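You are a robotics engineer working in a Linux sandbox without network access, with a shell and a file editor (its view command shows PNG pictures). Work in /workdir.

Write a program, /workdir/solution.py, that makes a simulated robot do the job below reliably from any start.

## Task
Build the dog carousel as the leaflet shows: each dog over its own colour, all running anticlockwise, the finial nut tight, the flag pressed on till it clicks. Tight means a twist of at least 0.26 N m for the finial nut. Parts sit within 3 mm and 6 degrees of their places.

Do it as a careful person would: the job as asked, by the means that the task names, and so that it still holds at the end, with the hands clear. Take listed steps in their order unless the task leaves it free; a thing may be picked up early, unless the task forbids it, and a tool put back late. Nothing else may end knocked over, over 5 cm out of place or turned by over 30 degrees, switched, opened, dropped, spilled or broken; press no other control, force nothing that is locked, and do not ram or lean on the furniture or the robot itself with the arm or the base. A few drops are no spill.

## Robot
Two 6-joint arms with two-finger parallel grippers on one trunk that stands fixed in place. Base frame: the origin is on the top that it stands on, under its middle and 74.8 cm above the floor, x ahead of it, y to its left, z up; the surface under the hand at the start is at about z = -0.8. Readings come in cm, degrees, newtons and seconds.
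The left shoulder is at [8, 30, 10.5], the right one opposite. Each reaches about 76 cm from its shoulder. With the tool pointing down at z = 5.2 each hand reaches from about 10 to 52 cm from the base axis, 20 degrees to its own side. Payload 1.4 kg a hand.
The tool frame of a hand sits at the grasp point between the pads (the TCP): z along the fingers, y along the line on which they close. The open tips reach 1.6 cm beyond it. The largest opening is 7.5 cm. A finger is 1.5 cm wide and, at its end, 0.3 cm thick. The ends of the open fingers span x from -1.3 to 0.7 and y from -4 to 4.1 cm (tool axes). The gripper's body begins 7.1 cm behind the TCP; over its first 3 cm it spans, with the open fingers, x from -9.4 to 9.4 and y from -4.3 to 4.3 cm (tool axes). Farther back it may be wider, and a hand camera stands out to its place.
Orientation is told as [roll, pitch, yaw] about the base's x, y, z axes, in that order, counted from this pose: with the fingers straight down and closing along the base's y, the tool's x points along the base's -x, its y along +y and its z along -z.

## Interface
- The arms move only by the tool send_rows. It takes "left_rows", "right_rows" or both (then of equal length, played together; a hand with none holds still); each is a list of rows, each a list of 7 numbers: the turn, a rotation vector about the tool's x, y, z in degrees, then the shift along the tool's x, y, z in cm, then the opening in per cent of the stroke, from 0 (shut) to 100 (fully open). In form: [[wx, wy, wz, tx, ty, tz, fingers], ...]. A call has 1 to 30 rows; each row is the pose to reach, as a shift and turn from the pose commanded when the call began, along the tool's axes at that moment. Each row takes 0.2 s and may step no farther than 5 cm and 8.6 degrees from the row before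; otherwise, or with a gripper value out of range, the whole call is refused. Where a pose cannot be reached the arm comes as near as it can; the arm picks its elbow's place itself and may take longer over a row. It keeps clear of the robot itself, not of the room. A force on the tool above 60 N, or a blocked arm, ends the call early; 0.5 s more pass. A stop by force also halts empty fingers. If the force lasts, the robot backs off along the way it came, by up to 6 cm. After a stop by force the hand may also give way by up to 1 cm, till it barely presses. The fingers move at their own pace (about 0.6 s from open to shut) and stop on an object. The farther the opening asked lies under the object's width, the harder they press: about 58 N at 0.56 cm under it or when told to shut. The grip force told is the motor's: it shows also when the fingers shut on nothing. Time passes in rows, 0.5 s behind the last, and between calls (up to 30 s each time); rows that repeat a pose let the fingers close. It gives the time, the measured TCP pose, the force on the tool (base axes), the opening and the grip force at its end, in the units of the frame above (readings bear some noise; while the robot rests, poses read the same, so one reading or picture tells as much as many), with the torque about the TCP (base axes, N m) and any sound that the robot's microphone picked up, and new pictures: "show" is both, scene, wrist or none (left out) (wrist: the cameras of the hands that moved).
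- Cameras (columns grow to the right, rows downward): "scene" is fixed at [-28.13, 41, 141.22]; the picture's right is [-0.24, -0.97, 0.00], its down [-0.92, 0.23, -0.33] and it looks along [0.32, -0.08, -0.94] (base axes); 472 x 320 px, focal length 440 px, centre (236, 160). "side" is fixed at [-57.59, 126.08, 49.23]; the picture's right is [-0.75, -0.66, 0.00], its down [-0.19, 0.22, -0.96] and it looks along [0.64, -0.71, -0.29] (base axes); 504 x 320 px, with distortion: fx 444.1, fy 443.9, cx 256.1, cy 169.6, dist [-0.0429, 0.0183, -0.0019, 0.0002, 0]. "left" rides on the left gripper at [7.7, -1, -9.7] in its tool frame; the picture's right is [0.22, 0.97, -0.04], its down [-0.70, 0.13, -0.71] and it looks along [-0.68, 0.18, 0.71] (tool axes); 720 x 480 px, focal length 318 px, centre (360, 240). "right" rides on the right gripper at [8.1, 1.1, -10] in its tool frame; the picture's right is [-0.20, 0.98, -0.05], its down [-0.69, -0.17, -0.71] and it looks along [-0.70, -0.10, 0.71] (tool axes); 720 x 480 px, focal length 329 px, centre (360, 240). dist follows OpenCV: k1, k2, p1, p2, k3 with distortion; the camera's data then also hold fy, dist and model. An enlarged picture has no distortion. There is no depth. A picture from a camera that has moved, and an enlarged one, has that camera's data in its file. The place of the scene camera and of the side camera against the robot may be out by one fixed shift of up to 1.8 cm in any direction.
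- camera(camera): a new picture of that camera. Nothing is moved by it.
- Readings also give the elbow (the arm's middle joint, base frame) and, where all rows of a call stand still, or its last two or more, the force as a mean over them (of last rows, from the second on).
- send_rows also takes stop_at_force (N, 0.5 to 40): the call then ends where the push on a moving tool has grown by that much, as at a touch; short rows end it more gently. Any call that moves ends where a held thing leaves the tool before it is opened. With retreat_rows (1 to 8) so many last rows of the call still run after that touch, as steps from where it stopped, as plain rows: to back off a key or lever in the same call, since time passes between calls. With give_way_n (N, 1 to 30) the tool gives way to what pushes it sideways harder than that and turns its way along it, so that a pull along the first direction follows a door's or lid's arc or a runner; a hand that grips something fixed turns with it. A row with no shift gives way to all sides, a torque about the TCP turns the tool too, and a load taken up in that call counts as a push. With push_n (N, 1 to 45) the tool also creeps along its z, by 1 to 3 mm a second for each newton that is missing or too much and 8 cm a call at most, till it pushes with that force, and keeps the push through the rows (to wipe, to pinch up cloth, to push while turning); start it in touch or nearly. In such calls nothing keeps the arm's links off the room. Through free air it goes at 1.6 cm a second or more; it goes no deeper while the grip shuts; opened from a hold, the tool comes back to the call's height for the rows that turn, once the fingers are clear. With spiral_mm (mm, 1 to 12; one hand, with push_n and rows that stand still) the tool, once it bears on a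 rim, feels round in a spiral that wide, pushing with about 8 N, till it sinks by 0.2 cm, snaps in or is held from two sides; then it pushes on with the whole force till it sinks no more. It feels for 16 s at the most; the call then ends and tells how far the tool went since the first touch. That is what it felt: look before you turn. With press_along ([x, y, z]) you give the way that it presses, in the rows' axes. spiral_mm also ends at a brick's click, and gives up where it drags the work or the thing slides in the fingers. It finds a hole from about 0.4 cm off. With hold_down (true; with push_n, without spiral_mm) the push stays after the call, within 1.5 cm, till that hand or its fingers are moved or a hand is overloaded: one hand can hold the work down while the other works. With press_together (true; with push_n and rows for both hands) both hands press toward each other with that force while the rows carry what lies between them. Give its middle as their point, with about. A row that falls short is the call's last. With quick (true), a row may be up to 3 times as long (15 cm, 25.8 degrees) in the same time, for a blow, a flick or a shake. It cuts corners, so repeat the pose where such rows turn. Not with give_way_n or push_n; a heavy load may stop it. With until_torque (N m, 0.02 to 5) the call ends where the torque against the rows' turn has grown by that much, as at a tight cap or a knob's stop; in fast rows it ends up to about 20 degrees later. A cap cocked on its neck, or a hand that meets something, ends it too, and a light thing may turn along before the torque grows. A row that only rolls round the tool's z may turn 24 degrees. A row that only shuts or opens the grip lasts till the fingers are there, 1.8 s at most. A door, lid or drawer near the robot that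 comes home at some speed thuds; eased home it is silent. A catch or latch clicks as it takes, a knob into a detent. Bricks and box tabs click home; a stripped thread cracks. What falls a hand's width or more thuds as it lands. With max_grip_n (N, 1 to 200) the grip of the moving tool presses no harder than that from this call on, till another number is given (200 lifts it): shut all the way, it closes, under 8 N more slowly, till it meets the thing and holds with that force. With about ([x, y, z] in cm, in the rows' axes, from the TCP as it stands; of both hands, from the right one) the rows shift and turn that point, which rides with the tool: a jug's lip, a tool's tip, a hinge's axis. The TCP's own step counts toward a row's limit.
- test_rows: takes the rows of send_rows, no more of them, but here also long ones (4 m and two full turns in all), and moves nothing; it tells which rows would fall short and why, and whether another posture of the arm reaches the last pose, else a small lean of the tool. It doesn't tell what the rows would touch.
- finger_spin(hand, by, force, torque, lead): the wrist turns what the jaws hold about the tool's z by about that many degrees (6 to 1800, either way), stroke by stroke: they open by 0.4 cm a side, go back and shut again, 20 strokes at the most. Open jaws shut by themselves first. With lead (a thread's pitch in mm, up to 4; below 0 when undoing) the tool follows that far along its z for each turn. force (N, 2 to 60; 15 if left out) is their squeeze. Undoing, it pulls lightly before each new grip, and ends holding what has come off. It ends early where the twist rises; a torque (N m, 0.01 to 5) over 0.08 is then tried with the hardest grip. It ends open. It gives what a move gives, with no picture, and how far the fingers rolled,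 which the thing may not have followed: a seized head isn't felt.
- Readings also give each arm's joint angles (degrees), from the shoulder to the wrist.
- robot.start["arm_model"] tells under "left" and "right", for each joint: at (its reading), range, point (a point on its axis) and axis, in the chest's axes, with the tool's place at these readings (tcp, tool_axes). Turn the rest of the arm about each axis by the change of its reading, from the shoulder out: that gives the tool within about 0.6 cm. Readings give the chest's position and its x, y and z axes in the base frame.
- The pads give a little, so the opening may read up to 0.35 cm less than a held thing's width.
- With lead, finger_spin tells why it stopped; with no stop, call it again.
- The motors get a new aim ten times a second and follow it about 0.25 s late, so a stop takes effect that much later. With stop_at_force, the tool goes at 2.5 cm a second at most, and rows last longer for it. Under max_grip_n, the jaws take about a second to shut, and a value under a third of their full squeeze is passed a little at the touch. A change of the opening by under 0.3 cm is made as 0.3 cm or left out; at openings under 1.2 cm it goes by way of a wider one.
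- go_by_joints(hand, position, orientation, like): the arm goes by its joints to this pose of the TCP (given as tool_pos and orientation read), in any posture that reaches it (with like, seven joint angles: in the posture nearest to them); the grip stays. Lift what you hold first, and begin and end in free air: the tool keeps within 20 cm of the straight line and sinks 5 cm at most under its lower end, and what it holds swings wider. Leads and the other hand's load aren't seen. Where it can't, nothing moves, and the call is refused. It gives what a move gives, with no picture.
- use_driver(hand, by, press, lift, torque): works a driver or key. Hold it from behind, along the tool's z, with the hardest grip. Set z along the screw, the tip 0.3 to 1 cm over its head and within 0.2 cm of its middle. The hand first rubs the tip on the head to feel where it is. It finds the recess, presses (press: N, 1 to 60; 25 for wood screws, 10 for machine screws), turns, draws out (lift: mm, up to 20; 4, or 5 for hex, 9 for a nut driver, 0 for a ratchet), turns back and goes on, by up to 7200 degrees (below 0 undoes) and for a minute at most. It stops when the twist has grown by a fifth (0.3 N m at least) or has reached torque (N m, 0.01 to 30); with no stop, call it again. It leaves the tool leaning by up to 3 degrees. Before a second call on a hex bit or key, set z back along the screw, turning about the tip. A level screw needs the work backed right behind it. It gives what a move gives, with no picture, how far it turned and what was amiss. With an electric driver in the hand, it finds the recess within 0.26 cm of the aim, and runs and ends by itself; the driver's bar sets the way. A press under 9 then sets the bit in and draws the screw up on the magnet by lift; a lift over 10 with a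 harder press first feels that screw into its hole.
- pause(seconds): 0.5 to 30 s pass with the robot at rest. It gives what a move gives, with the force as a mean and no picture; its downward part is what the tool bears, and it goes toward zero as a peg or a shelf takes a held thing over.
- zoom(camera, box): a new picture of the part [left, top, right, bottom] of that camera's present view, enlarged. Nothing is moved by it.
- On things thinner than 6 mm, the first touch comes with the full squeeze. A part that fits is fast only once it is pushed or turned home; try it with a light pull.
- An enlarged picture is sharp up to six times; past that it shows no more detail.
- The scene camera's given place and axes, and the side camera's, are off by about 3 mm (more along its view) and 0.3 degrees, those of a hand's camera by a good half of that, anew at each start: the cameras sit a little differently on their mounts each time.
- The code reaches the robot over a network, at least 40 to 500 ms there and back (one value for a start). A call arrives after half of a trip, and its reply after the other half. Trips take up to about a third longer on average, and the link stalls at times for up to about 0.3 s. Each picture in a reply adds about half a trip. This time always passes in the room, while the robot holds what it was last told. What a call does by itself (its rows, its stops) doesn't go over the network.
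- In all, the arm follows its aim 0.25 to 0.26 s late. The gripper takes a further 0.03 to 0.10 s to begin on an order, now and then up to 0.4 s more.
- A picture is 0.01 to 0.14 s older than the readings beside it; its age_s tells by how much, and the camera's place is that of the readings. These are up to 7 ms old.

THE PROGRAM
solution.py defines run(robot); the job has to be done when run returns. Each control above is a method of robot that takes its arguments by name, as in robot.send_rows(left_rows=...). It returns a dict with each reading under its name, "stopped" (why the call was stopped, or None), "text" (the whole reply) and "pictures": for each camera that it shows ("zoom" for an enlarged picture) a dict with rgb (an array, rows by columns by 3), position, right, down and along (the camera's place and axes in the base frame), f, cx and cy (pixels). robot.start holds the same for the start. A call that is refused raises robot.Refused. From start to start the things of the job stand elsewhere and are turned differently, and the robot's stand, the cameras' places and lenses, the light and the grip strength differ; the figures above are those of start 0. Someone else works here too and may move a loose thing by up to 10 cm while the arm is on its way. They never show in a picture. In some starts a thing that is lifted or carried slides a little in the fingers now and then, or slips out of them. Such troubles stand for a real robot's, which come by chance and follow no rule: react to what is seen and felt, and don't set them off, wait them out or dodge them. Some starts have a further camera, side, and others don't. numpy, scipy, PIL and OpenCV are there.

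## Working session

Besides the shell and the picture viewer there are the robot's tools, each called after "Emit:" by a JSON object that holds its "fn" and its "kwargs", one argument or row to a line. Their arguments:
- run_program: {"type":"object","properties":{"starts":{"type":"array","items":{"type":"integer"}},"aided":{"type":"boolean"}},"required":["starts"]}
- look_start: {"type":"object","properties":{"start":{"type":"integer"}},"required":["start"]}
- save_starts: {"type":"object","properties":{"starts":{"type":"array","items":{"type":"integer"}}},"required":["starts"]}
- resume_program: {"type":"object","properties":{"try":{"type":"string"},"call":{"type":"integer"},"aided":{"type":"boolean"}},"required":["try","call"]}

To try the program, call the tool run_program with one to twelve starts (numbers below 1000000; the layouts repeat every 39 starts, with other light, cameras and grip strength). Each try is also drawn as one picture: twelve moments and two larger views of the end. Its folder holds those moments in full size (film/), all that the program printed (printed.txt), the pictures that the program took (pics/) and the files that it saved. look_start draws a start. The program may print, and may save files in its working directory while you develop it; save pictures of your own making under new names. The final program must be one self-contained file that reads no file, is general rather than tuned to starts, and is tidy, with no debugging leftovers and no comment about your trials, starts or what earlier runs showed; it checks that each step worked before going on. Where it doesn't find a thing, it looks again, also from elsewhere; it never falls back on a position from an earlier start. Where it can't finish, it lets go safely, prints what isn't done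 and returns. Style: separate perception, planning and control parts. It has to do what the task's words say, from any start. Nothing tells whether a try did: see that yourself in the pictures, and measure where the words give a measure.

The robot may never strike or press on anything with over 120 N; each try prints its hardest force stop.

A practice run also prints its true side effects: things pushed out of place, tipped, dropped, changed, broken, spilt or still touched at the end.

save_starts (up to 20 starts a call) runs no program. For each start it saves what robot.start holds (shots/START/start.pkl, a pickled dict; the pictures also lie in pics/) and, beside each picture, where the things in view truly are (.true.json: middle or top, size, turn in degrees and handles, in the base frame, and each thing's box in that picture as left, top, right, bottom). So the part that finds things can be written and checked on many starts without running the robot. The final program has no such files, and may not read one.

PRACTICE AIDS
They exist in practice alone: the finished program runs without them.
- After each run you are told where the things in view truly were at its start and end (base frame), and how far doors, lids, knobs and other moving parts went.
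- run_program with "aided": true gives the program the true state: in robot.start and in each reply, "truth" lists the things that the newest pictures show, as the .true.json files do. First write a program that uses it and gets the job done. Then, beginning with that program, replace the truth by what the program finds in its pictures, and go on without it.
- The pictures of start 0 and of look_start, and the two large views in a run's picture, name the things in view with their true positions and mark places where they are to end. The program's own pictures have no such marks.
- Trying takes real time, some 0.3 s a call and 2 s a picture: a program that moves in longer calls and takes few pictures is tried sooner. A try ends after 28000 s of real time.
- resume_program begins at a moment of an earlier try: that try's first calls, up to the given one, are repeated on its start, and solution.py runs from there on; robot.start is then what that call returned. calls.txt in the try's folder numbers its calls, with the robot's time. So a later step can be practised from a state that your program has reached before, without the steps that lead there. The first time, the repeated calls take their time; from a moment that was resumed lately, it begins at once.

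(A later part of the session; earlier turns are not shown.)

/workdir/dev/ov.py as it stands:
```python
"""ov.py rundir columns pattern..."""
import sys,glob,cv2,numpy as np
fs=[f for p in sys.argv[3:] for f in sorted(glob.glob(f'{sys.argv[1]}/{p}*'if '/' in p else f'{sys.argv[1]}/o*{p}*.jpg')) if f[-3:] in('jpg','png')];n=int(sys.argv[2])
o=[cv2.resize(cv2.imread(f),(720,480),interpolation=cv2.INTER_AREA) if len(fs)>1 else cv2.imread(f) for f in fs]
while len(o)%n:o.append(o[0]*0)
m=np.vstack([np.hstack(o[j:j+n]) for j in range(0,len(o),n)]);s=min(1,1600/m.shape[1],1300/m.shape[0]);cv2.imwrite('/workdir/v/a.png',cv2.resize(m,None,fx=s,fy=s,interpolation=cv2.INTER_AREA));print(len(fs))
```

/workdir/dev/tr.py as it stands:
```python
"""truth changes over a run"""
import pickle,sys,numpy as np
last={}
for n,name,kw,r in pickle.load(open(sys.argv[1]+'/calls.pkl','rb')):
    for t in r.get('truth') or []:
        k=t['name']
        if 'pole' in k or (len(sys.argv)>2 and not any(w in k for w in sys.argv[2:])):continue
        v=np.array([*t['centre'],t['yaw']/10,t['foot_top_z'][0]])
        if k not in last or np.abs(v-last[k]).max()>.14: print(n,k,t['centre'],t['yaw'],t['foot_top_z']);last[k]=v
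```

```bash
cd /workdir && dev/lg runs/033_start21 '.' 170 | awk '$1>=956 && $1<=972' | grep -v -E 'inspect (red|orange|yellow|blue|purple)|register'; dev/mvs runs/033_start21 957 972 | cut -c1-140; python3 dev/tr.py runs/033_start21 deck | head -12; echo; dev/lg runs/033_start22 '.' 170 | awk '$1>=823 && $1<=884' | grep -v register; dev/mvs runs/033_start22 868 882 | cut -c1-140
```

```text
956 _refit deck .80 n1402 g1 p2 d[. . -.11 -.02 -.1 .] hand[.19 -.03 -.01]
956 inspect green .87 n121 g3 p3 d[-.01 -.22 -.21 -.01 . -.] seat[11.25 -.04]
956 audit red -9.3 orange 6.7 yellow -.1 green 11.3 blue -2.1 purple -1.2
956 plan green [40.23 48.51 4.15]y85t0.4 left w0.0 lean35 q[-9. 30. 88. 55. 124. -7.] drop0.0 c0.4 PUSH [-.27 .02 -.]
959 watcher (array([46., 52., 34., 58., 49., -108.]), array([12.92, -38.86, 13.5]))
961 _refit deck .35 n1616 g1 p2 d[. . 1.24 -.2 .4 .] hand[.02 .41 .2]
961 inspect green .90 n105 g1 p2 d[.34 .12 .1 -. -.02 .01] seat[11.35 -.03]
965 _refit deck .33 n1670 g1 p2 d[. . -1.07 -. -.15 .] hand[-.05 -.02 .2]
965 !! LOSE deck locate sure
965 !! TROUBLE the green dog is not where it was
957 l 2 at [27.76 45.64 17.95] trail [-. .04 -.12] err F [-.6 -.9 1.] w .08
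958 l 20 at [41.74 44.3 14.63] trail [.17 .01 -.48] err F [-2.3 .1 -.3] w .08
959 r 27 at [44.03 18.75 15.4] trail [-.16 .11 -.57] err F [-10.4 -8.9 -6.] w 1.53
962 l 5 at [41.62 44.34 10.26] trail [-.08 .1 -.42] e[.03 -.02 .02] F [-.5 1.1 1.7] w .08
963 l 3 at [41.71 45.27 7.97] trail [-.27 .19 -.53] e[.12 -.05 -.05] F [2.4 -.6 3.1] w .08
966 l 1 at [41.7 45.27 7.99] trail [-.22 .15 -.39] e[-.01 . .02] F [-1.7 -.1 .7] w .08
967 r 1 at [43.99 18.69 14.5] trail [-.13 .03 .36] e[-.04 -.06 -.9] F [-6.4 -5.2 -3.1] w 1.53
968 l 21 at [-2.84 52.75 33.03] trail [.03 -.24 .09] err F [1.4 .7 -1.1] w .08
969 r 29 at [29.79 -30.06 31.63] trail [-.27 -.22 .07] err F [2.2 3. 3.8] w 1.53
1 carousel deck [35.1, 49.5, 9.4] -106.0 [-0.3, 19.0]
968 carousel deck [35.9, 51.5, 9.4] -84.0 [-0.3, 19.0]
1616 carousel deck [35.9, 51.5, 9.4] -82.0 [-0.3, 19.0]
1654 carousel deck [36.0, 51.8, 10.3] -81.0 [-0.8, 21.4]
1655 carousel deck [38.1, 52.8, 9.4] -88.0 [-0.3, 19.0]

823 lower 7 calls, short .03 F[2.1 3.1 1.6]
827 _refit deck .75 n2042 g1 p2 d[. . .02 .03 .01 .] hand[-.11 .01 -.25]
827 inspect red .94 n68 g1 p2 d[.19 .18 1.34 . .05 .01] seat[-7.6 .01]
827 == ADVANCE red deck
827 == ADVANCE purple 
827 plan purple [19.86 2.87 .4]y-28 right w1.2 lean34 q[59. 19. 106. 53. 56. -95.] drop3.4 c3.4 
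831 _refit purple .98 n56 g1 p1 d[. . .03 -.29 .32 .] hand[.07 -.08 -.18]
835 _refit purple .91 n69 g1 p1 d[. . .07 -.04 .04 .] hand[.01 -.01 -.27]
842 shut 1.15 24.2
847 watcher (array([-22., -31., 99., 74., 78., -85.]), array([-13.37, 30.72, 20.36]))
849 measure purple .75 n138 g2 p2 d[.11 .33 .44 -.03 -. -.02] deck 275/311[.17 .12 -.05] pole 225/260 hand[-.1 .1 -.46]
857 measure purple .74 n140 g1 p2 d[-.1 .07 -.02 -.02 -.01 .] deck 262/288[-.03 .04 -.03] pole 264/289 hand[-.1 .06 -.51]
866 lower 5 calls, short -.10 F[2.8 6.5 3.1]
870 lower 4 calls, short -.04 F[2.5 4.8 1.2]
874 _refit deck .30 n1764 g1 p2 d[. . .2 .02 .03 .] hand[-.15 .19 -.26]
874 !! LOSE deck locate sure
874 !! TROUBLE the purple dog is not seen in its place
876 == ADVANCE purple deck
868 r 2 at [30.67 15.77 11.31] trail [.24 .05 .81] e[-.07 -.07 -.21] F [4.5 8.8 2.6] w 1.15
869 r 2 at [30.77 15.9 10.49] trail [.07 .01 .51] e[.03 .06 .15] F [2.9 10.5 3.3] w 1.15
870 r 1 at [30.63 15.89 10.29] trail [.17 -.02 .44] e[-.11 .05 -.04] F [2.5 4.8 1.2] w 1.15
871 r 2 at [30.61 15.9 10.3] trail [.19 -.03 .43] err F [1. 3.7 1.4] w 2.06
872 r 6 at [30.75 15.67 16.73] trail [.04 .13 -.16] e[.02 -.11 .25] F [-3. -7.6 -4.1] w 2.06
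875 l 1 at [27.77 41. 28.97] trail [-.22 .08 -.49] e[-.01 .05 .03] F [.7 -.2 .8] w 1.63
876 r 1 at [30.73 15.72 16.96] trail [.05 .08 -.32] e[-.02 .05 .24] F [-1.5 -7.3 -4.6] w 2.06
877 l 23 at [12.57 72.24 32.85] trail [-.25 .15 -.21] err F [1.9 4.8 6.6] w 1.63
878 r 19 at [30.9 -29.03 32.2] trail [-.3 .05 -.2] err F [1.9 2.4 .7] w 2.06
```

```bash
cd /workdir && python3 dev/ov.py runs 2 033_start21/o0961_ref 033_start22/o0874_ref; dev/mvs runs/033_start21 1648 1656 | cut -c1-140
```

```text
4
1648 l 1 at [42.82 63.22 2.19] trail [.4 .2 .78] e[-.03 .07 -.32] F [5. 6.1 1.1] w .0
1649 l 1 at [42.79 63. 2.22] trail [.4 .04 1.08] e[-.06 -.14 -.3] F [5.8 5.9 .1] w .0
1650 l 4 at [43.62 62.03 2.31] trail [.58 .17 1.09] e[.08 .08 -.21] F [4.7 5.5 .9] w .0
1651 l 4 at [44.27 60.61 2.31] trail [.6 .29 1.07] e[.04 -.15 -.21] F [3.5 4.6 .8] w .0
1652 l 4 at [44.96 59.58 2.35] trail [.6 .18 1.11] e[.04 .01 -.17] F [5.9 6.9 1.1] w .0
1653 l 4 at [45.58 58.3 2.38] trail [.63 .25 1.12] e[-.02 -.08 -.14] F [4.4 5. 2.2] w .0
1654 l 5 at [45.19 58.39 5.89] trail [.58 .43 1.4] e[-.14 -.34 -.49] F [-4.7 -5.8 -5.6] w .0
1656 l 31 at [-2.84 52.81 33.97] trail [.19 -.44 -.31] err F [1.5 1.2 2.9] w .0
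```

View /workdir/v/a.png

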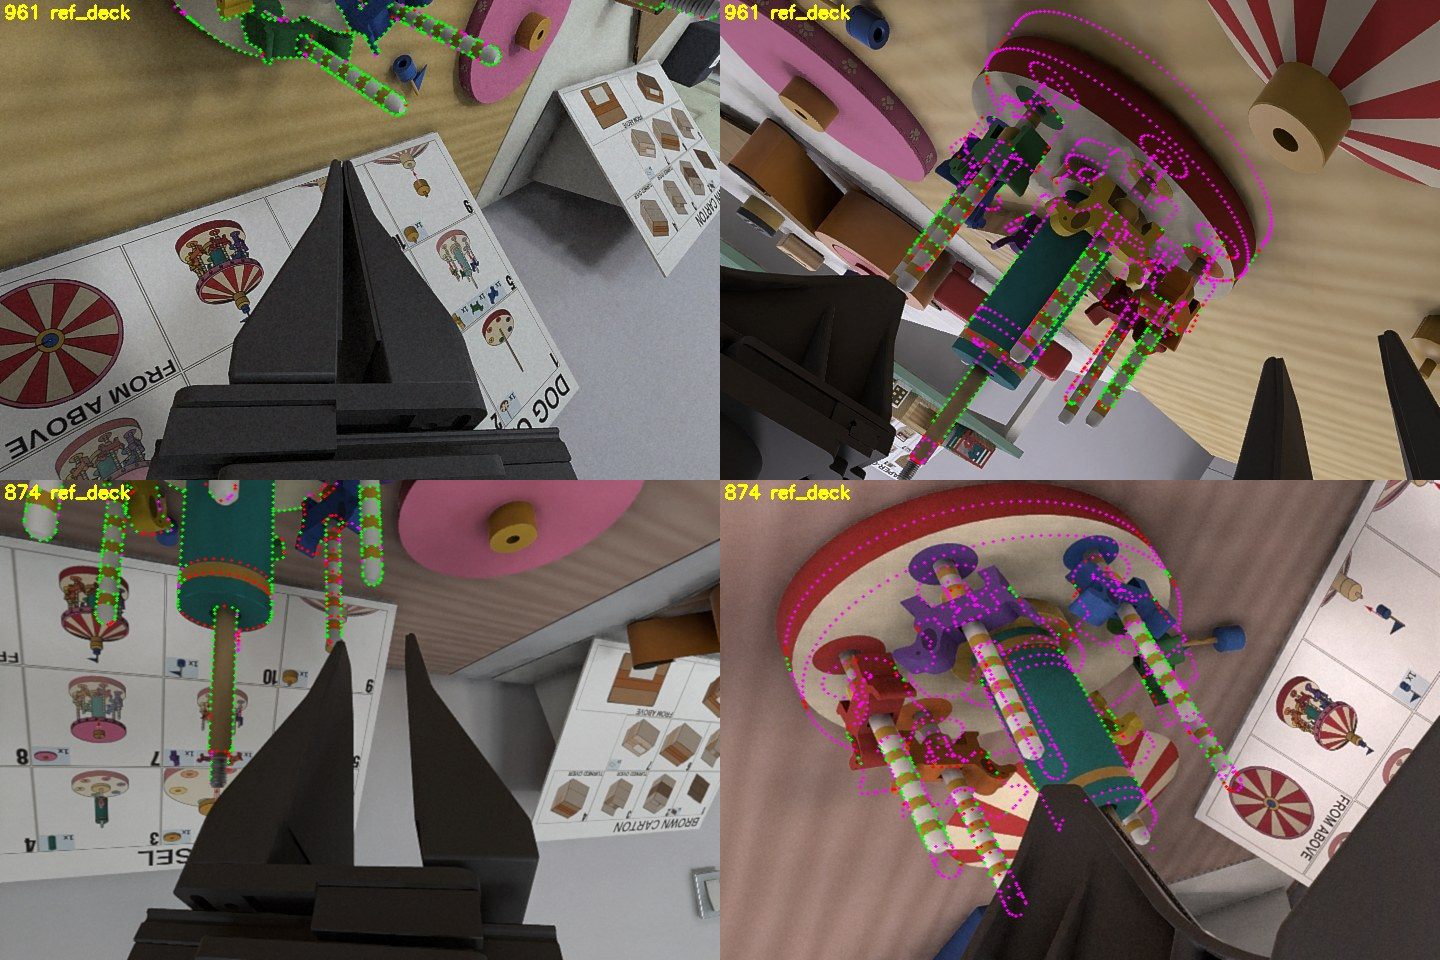

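```bash
cd /workdir && wc -l src/*.py && cat src/p_build.py
```

```text
   187 src/a_geom.py
   216 src/b_shapes.py
   378 src/c_fit.py
   257 src/c_search.py
   348 src/c_vision.py
   253 src/d_space.py
   123 src/e_world.py
   317 src/f_plan.py
    79 src/g_views.py
   193 src/m_arm.py
   114 src/n_mover.py
   150 src/o_scout.py
   410 src/p_build.py
  3025 total


# ======================================================================================
# Control: the job
# ======================================================================================

NOMINAL_TABLE = 0.4
PATIENCE = 12  # attempts for one part
GRIP_FORCE = {"ceiling": 40, "roof": 40, "nut": 45, "flag": 60, "column": 30}
ENTRY = {  # how deep a part creeps at first, and from what depth on its pin or hole holds it
    "foot": (1.8, 1.3), "column": (1.8, 1.3), "pole": (1.4, 0.9), "ceiling": (2.8, 2.3), "roof": (2.8, 2.3),
    "nut": (1.1, 0.35), "flag": (1.0, 0.45), **dict.fromkeys(DOGS, (1.2, 0.8)),
}
HARDEST_GRIP = 200
RUNNING_FORCE, TIGHTENING_FORCES, CLICK_FORCES = 9, (16, 22, 10), (8, 14, 20, 27, 34)  # newtons down the mast
SWAY = 0.17
SNUG_TORQUE, ENOUGH_TORQUE, TIGHT_TORQUE = 0.15, 0.3, 0.38
ASKEW = 3.5
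SWINGS, NUT_TURNS = (120, 100, 80, 50), 10


class Builder:
    def __init__(self, robot):
        self.arms = [Arm(robot, name) for name in ("left", "right")]
        self.world = World(NOMINAL_TABLE)
        self.eyes = Eyes(robot, self.world, self.arms)
        self.planner = Planner(self.world, self.arms)
        self.mover = Mover(self.world, self.planner, self.arms)
        self.scout = Scout(self.world, self.eyes, self.mover)
        self.move, self.twist = None, 0.0

    def build(self):
        self.scout.survey()
        for end in ("ceiling", None):
            self.assemble(end)
            self.trim()

    def assemble(self, end):
        """Mounts part after part. A step that does not work out is planned afresh from what is seen then."""
        attempts = collections.Counter()
        while (part := self.planner.next_part()) and part.kind != end:
            attempts[part] += 1
            if attempts[part] > PATIENCE:
                raise Trouble(f"the {part.name} could not be mounted")
            with self.trying(part):
                self.advance(part)

    def trim(self):
        """Turns those dogs straight that have gone askew on their poles."""
        dogs = [self.world.built(colour)[0] for colour in DOGS]
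        for rounds_left in range(4, -1, -1):
            with self.trying(self.world.deck):
                for dog in dogs:
                    dog.sure = True
                self.scout.audit(dogs)
                for dog in 3 * dogs:
                    if self.askew(dog, ASKEW) and (move := self.planner.straightening(dog)):
                        with self.trying(dog):
                            self.straighten(dog, self.choose(dog, move))
                if rounds_left and self.world.built("nut") and any(self.askew(dog, ASKEW + 1) for dog in dogs):
                    self.swivel(*self.world.built("nut"))
                elif all(dog.known() and dog.sure for dog in dogs):
                    return

    def askew(self, part, limit):
        return part.kind in DOGS and part.done and part.known() and abs(self.world.skew(part)) > limit

    @contextlib.contextmanager
    def trying(self, part):
        try:
            yield
        except Trouble as trouble:
            print(f"Trying again: {trouble}")
            self.recover(part)

    def advance(self, part):
        """Takes the next step with a part."""
        world = self.world
        if not self.scout.confirm() or world.unsettled or not (part.known() and world.deck.known()):
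            world.unsettled = False
            self.scout.seek(part)
        elif part.parent is world.deck:
            {"nut": self.tighten, "flag": self.click}.get(part.kind, self.accept)(part)
            part.done = True
        else:
            held = [replace(self.move, hold=part.frame, cost=0.0)] if part.holder() else None
            move = self.choose(part, self.planner.move(part, held))
            if move.push is not None:
                self.shove(part, move)
                return
            if not held:
                self.take(part, move)
            (self.seat if move.final else self.lay)(part, move)

    def choose(self, part, move):
        if move is None:
            part.sure = False
            raise Trouble(f"the hands have no way to handle the {part.name}")
        self.move = move
        return move

    def recover(self, part):
        """Frees the hands after a step has failed, and takes note of the move and of what has slipped out."""
        if self.move and not self.world.unsettled:
            tool = self.move.target @ inverse(self.move.hold) if part.holder() else self.move.tool
            part.failures.append((self.move.arm, tool))
        for arm in self.arms:
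            with contextlib.suppress(Trouble):
                if part.parent is arm and not arm.holds(self.move.width):
                    self.dropped(part)
                if arm.opening == 0 and not self.world.on(arm) and self.move.push is None:
                    arm.open(self.move.width + LOOSEN_BY)
                self.mover.withdraw(arm)

    def dropped(self, part):
        """A part that slips out over its place may have fallen into it; elsewhere it has to be sought."""
        if self.world.deck.known() and norm((part.where() - self.world.seat(part))[:2, 3]) < 1.0:
            self.world.mount(part)
            part.sure = False
        else:
            part.lose()

    def retire(self):
        """Sets down what is still in a hand, and takes both hands away."""
        for arm in self.arms:
            with contextlib.suppress(Trouble):
                for part in self.world.on(arm):
                    self.lay(part, self.choose(part, self.planner.relay(part, [replace(self.move, hold=part.frame)])))
        for arm in 2 * self.arms:
            with contextlib.suppress(Trouble):
                self.mover.park(arm)

    def undone(self):
        """What is left of the job."""
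        return ([f"mounting the {part.name}" for part in self.world.parts if not part.done]
                + [f"turning the {part.name} straight" for part in self.world.parts if self.askew(part, 6.0)]
                + ["getting the finial nut tight"] * bool(self.twist < ENOUGH_TORQUE))

    def pictures(self, arm, watcher, *parts):
        return [self.eyes.hand(arm)] + ([self.eyes.hand(watcher, self.world.outline(*parts))] if watcher else [])

    def approach(self, part, move):
        """Brings the ready hand high over a part."""
        arm = move.arm
        self.mover.make_room(arm, arm.kinematics.joints(move.tool))
        arm.open((move.width + OPEN_BY) * (move.push is None))
        tools = [shifted(backed(move.tool, APPROACH), height * UP) for height in range(5)]
        room = np.minimum.accumulate(self.mover.space(arm).tool_clearance(tools, 1.0))
        self.mover.travel(arm, arm.kinematics.joints(tools[(room > room[0] - 0.1).sum() - 1]))

    def aim(self, part, move, watcher=None):
        """Corrects the move's tool pose by a look at the part."""
        seen = self.eyes.locate(part, self.pictures(move.arm, watcher, part.parent or part, part))
        if seen is None:
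            raise Trouble(f"the {part.name} is not where it was")
        if is_round(part.kind, seen):
            seen = seen @ spin(bearing((move.tool @ move.hold)[:3, 0]) - bearing(seen[:3, 0]))
        distance, angle = gap(seen, move.tool @ move.hold)
        if distance > 1.5 or angle > 15:
            raise Trouble(f"the {part.name} has moved")
        move.tool = seen @ inverse(move.hold)

    def descend(self, part, move, watcher=None):
        self.aim(part, move, watcher)
        move.arm.settle(backed(move.tool, APPROACH), 0.5, pace=1.5, tries=2)
        move.arm.settle(backed(move.tool, 1.6), 0.15, tries=3)
        self.aim(part, move, watcher)
        move.arm.settle(backed(move.tool, 0.35), 0.1, tries=2)

    def grasp(self, part, move, force=None):
        move.arm.settle(move.tool, 0.07, tries=4)
        move.arm.shut(force or GRIP_FORCE.get(part.kind, 22))
        if not move.arm.holds(move.width):
            part.sure = False
            raise Trouble(f"the fingers missed the {part.name}")

    def take(self, part, move):
        arm = move.arm
        self.approach(part, move)
        if not self.scout.undisturbed():
            self.world.unsettled = True
            raise Trouble("something has been moved")
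        self.descend(part, move)
        self.grasp(part, move)
        part.frame, part.parent, part.sure = move.hold, arm, True
        arm.settle(shifted(arm.where(), LIFT * UP), tries=1)
        self.mover.withdraw(arm)

    def shove(self, part, move):
        """Pushes a part along the table, to be sought and taken anew."""
        self.approach(part, move)
        self.descend(part, move)
        move.arm.settle(move.tool, 0.1)
        for far in np.linspace(0, STAND_OFF + SHOVE, 5)[1:]:
            move.arm.settle(shifted(move.tool, far * unit(move.push)), pace=0.4, tries=1)
        part.put(shifted(part.where(), move.push))
        part.lose()
        move.arm.line(shifted(move.arm.where(), APPROACH * UP - STAND_OFF * unit(move.push)))

    def lay(self, part, move):
        """Sets a part down on the table, to be taken anew."""
        arm, tool = move.arm, move.target @ inverse(part.frame)
        self.mover.travel(arm, arm.kinematics.joints(shifted(tool, LIFT * UP)))
        arm.settle(shifted(tool, 0.8 * UP), 0.15)
        arm.lower(tool, 0.2)
        arm.open(move.width + LOOSEN_BY)
        frame = part.where()
        part.sure = frame[2, 2] > 0.9
        part.put(levelled(frame, self.world.table) if part.sure else move.target)
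        arm.line(shifted(arm.where(), (LIFT + 1) * UP))

    def sight(self, part, move, watcher, doubt):
        """The tool pose with which the held part just meets its pin or hole, and the way up from there."""
        world, carrier = self.world, self.world.carrier(part.kind)
        pictures = self.pictures(move.arm, watcher, part, carrier)
        for picture in pictures[1:]:
            self.eyes.register(picture, ARM_ERROR)
        to_arm = self.eyes.measure(part, pictures, doubt)
        if to_arm is None:
            self.eyes.find_in_hand(part, pictures)
            to_arm = self.eyes.measure(part, pictures, 4.0)
        if to_arm is None:
            world.unsettled, carrier.sure = not self.scout.undisturbed(), False
            raise Trouble(f"the {part.name} is not seen over its place")
        distance, angle = gap(part.frame, move.hold)
        if distance > 1.0 or angle > 7:
            raise Trouble(f"the {part.name} has shifted in the fingers")
        seat = world.seat(part)
        if part.kind not in DOGS:
            seat = pose(seat[:3, 3], levelled(inverse(to_arm) @ part.where(), 0)[:3, :3])
        if carrier is not world.deck:
            seat = carrier.where() @ spin(bearing(seat[:3, 0]) - bearing(carrier.where()[:3, 0]))
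            seat = seat @ pose((LEVELS[part.kind][0] - LEVELS[carrier.kind][0]) * world.scale * UP)
        entry = to_arm @ seat @ pose(world.stroke(part.kind) * UP)
        return entry @ inverse(part.frame), entry[:3, 2]

    def seat(self, part, move):
        """Threads the held part onto its pin or into its hole, watched by both hand cameras."""
        world, arm, stroke = self.world, move.arm, self.world.stroke(part.kind)
        tool, (creep, held_from) = move.target @ inverse(part.frame), ENTRY[part.kind]
        tools = [shifted(tool, height * UP) for height in (stroke + HOVER, move.drop)]
        tools += clockwise(tool, move.target[:3, 3], [FIRST_TURN] * (part.kind == "nut"))
        postures, mouth, eyes = arm.kinematics.solve(tools)[0], UP * DOG_BELLY * (part.kind in DOGS), []
        self.mover.travel(arm, postures[0])
        for attempt in range(6):
            if attempt % 3 == 0:
                marks = world.outline(part, world.carrier(part.kind))
                watcher = self.mover.watcher(arm, place(move.target, mouth + (stroke + 0.3) * UP), marks, postures, eyes)
                eyes += [watcher.eye()] if watcher else []
                entry, up = self.sight(part, move, watcher, 1.5)
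                arm.settle(shifted(entry, 0.6 * up), 0.1, place(part.frame, mouth))
            entry, up = self.sight(part, move, watcher, 1.0)
            entry = shifted(entry, 0.1 * (attempt % 3 > 0) * heading(135 * attempt))
            arm.settle(shifted(entry, 0.35 * up), 0.08, place(part.frame, mouth))
            depth = creep - arm.lower(shifted(entry, -creep * up))
            if 0.45 < depth < held_from:
                depth = creep - arm.lower(shifted(entry, -creep * up), give=0.8)
            if depth > held_from:
                break
            arm.settle(shifted(entry, 0.6 * up), tries=1)
        else:
            raise Trouble(f"the {part.name} does not go into its place")
        if part.kind == "nut":
            self.screw(part, arm, FIRST_TURN)
        elif part.kind != "flag":
            arm.lower(shifted(entry, (move.drop - stroke - 0.3 * (move.drop == 0)) * up), 0.5)
        arm.open(move.width + LOOSEN_BY)
        world.mount(part, max(stroke - depth, 0.25) * (part.kind in ("nut", "flag")))
        arm.line(backed(arm.where(), APPROACH) if part.kind == "flag" else shifted(entry, max(HOVER, 4.5 - stroke) * up), 1.5)
        self.verify(part, arm, watcher)
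        part.done = part.kind == "flag" and arm.clicked

    def verify(self, part, arm, watcher):
        """Makes sure that a part is on its pin or in its hole."""
        if self.eyes.locate(part, self.pictures(arm, watcher, part, self.world.deck), 0.2) is None:
            raise Trouble(f"the {part.name} is not seen in its place")

    def accept(self, part):
        """A part that has stuck on its way down has to be taken off and put on anew."""
        if self.world.height(part) > 0.27:
            part.put(part.where())
            raise Trouble(f"the {part.name} has not slid home")

    def engage(self, part, move, swing=0.0):
        """Brings the fingers to a mounted part. Gives the arm that watches."""
        middle = place(part.where(), middle_of(part.kind))
        postures = move.arm.kinematics.solve(clockwise(move.tool, middle, [0, swing / 2, swing]))[0]
        marks = self.world.outline(part, *([self.world.deck] if part.kind in DOGS else self.world.built("roof")))
        self.approach(part, move)
        watcher = self.mover.watcher(move.arm, middle, marks, [move.arm.joints, *postures])
        if watcher is None:
            self.mover.make_room(move.arm, postures)
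        self.descend(part, move, watcher)
        return watcher

    def straighten(self, dog, move):
        """Turns a dog on its pole with the fingertips, by small steps and a look after each."""
        arm, sense, reach = move.arm, np.sign(self.world.skew(dog)), STAND_OFF - 0.2
        watcher = self.engage(dog, move)
        arm.settle(move.tool, 0.1)
        while (left := sense * self.world.skew(dog)) > 1.3 and reach < STAND_OFF + norm(move.push) + 0.5:
            reach += np.clip(0.015 * left, 0.07, 0.25)
            arm.settle(shifted(move.tool, reach * unit(move.push)), 0.08, tries=2)
            self.verify(dog, arm, watcher)
        arm.line(move.tool)
        arm.line(backed(move.tool, APPROACH))

    def swivel(self, nut):
        """Turns the whole carousel by its tight nut, so that other dogs come within reach."""
        move, swing = self.planner.turning(nut, SWINGS, 1)
        self.engage(nut, self.choose(nut, move), swing)
        self.grasp(nut, move)
        arm, deck = move.arm, self.world.deck
        arm.follow(arm.kinematics.solve(clockwise(move.tool, nut.where()[:3, 3], np.linspace(0, swing, 15)))[0], 1.5)
        deck.put(deck.where() @ spin(twist(arm.where(), move.tool)[2]))
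        arm.open(move.width + OPEN_BY)
        arm.line(backed(arm.where(), APPROACH))
        self.mover.withdraw(arm)

    def screw(self, nut, arm, swing):
        """Runs the held nut down, pressing so that the deck stays put. Tells whether it has met resistance."""
        angles = [0, 1, 2.5, 6, *np.linspace(12, swing - 7, int(swing / 8) - 1), swing - 2, swing]
        tools = clockwise(arm.where(), nut.where()[:3, 3], angles)
        arm.press(tools[:3], RUNNING_FORCE * np.array([0.5, 1, 1]))
        if arm.twist() < SNUG_TORQUE and arm.press(tools[3:], RUNNING_FORCE, until_torque=SNUG_TORQUE):
            return True
        snug = arm.twist() > SNUG_TORQUE
        arm.ease(RUNNING_FORCE)
        return snug

    def wrench(self, nut, arm, swing, force):
        """Turns the held nut on by small steps until it is tight or something slips. Gives the twist that it bore."""
        start, axis, angle, twists = arm.where(), nut.where()[:3, 3], 0.0, [0.0] * 3
        arm.press([start] * 4, np.linspace(0, force, 5)[1:])
        while angle < swing and np.mean(twists[-3:]) < TIGHT_TORQUE and min(twists[-12:]) < SNUG_TORQUE:
            angle += np.clip(7 * (TIGHT_TORQUE - twists[-1]), 0.5, 2.5)
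            if arm.press(clockwise(start, axis, [angle]), force):
                raise Trouble(f"the {arm.name} arm was stopped")
            twists.append(arm.twist())
        arm.ease(force)
        return max(np.mean(twists[-count:]) - 0.04 / count for count in (3, 6, 10))

    def tighten(self, nut):
        """Runs the nut down stroke by stroke, then tightens it."""
        move, swing = self.planner.turning(nut, SWINGS, TIGHTENING_FORCES[0])
        watcher = self.engage(nut, self.choose(nut, move), swing)
        arm, forces, snug = move.arm, list(2 * TIGHTENING_FORCES), False
        for _ in range(int(NUT_TURNS * 360 / swing) + len(forces)):
            self.grasp(nut, move, snug and HARDEST_GRIP)
            if snug:
                self.twist = self.wrench(nut, arm, swing, forces[0])
                snug = self.twist > SNUG_TORQUE
                del forces[:int(snug)]
            else:
                snug = self.screw(nut, arm, swing)
            arm.open(move.width + OPEN_BY)
            if self.twist > ENOUGH_TORQUE or not forces:
                break
            turned = -twist(arm.where(), move.tool)[2]
            self.mover.go(arm, arm.kinematics.solve(clockwise(move.tool, nut.where()[:3, 3], np.linspace(turned, 0, 15)))[0])
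            self.aim(nut, move, watcher)
        else:
            raise Trouble("the finial nut does not get tight")
        arm.line(backed(arm.where(), 3.0))
        self.verify(nut, arm, watcher)
        if self.world.height(nut) > 0.35:
            self.twist = 0.0
            raise Trouble("the finial nut is stiff before it is down")

    def push(self, arm):
        """Presses down ever harder till something clicks, swaying the force so that a cocked cap rights itself."""
        start, arm.clicked = arm.where(), False
        ways = np.array([min(k, 20 - k, 3) / 3 * SWAY * heading(30 * k) - UP for k in range(1, 21)])
        for before, force in zip((0, *CLICK_FORCES), CLICK_FORCES):
            stopped = arm.press([start] * 4, np.linspace(before, force, 5)[1:])
            slipped = start[2, 3] - arm.where()[2, 3] > 1.1 + 0.03 * force
            if stopped or not (arm.clicked or slipped) and arm.press([start] * len(ways), force, ways):
                return
            if arm.clicked or slipped:
                break
        arm.ease(force)

    def click(self, flag):
        """Sets the fingertips on the cap of the flag that sits loose on its peg, and presses it home."""
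        moves = (self.planner.turning(flag, [0], force)[0] for force in CLICK_FORCES[:0:-1])
        move = self.choose(flag, next(filter(None, moves), None))
        arm = move.arm
        watcher = self.engage(flag, move)
        tips, cap = place(move.tool, FINGER_TIPS), place(move.tool @ move.hold, CAP_HEIGHT * self.world.scale * UP)
        tool = shifted(move.tool, cap - np.average(tips, 0, np.exp(5 * (cap[2] - tips[:, 2]))))
        arm.settle(shifted(tool, 0.45 * UP), 0.07)
        arm.open(move.width)
        arm.lower(tool)
        self.push(arm)
        arm.open(move.width + OPEN_BY)
        arm.line(shifted(arm.where(), APPROACH * UP))
        if not arm.clicked:
            self.verify(flag, arm, watcher)
            raise Trouble("the flag has not clicked")


def run(robot):
    builder = Builder(robot)
    try:
        builder.build()
    except (Trouble, robot.Refused) as trouble:
        print(f"Giving up: {trouble}")
    builder.retire()
    undone = builder.undone()
    print("Not done: " + ", ".join(undone) if undone else "The carousel is built.")
```

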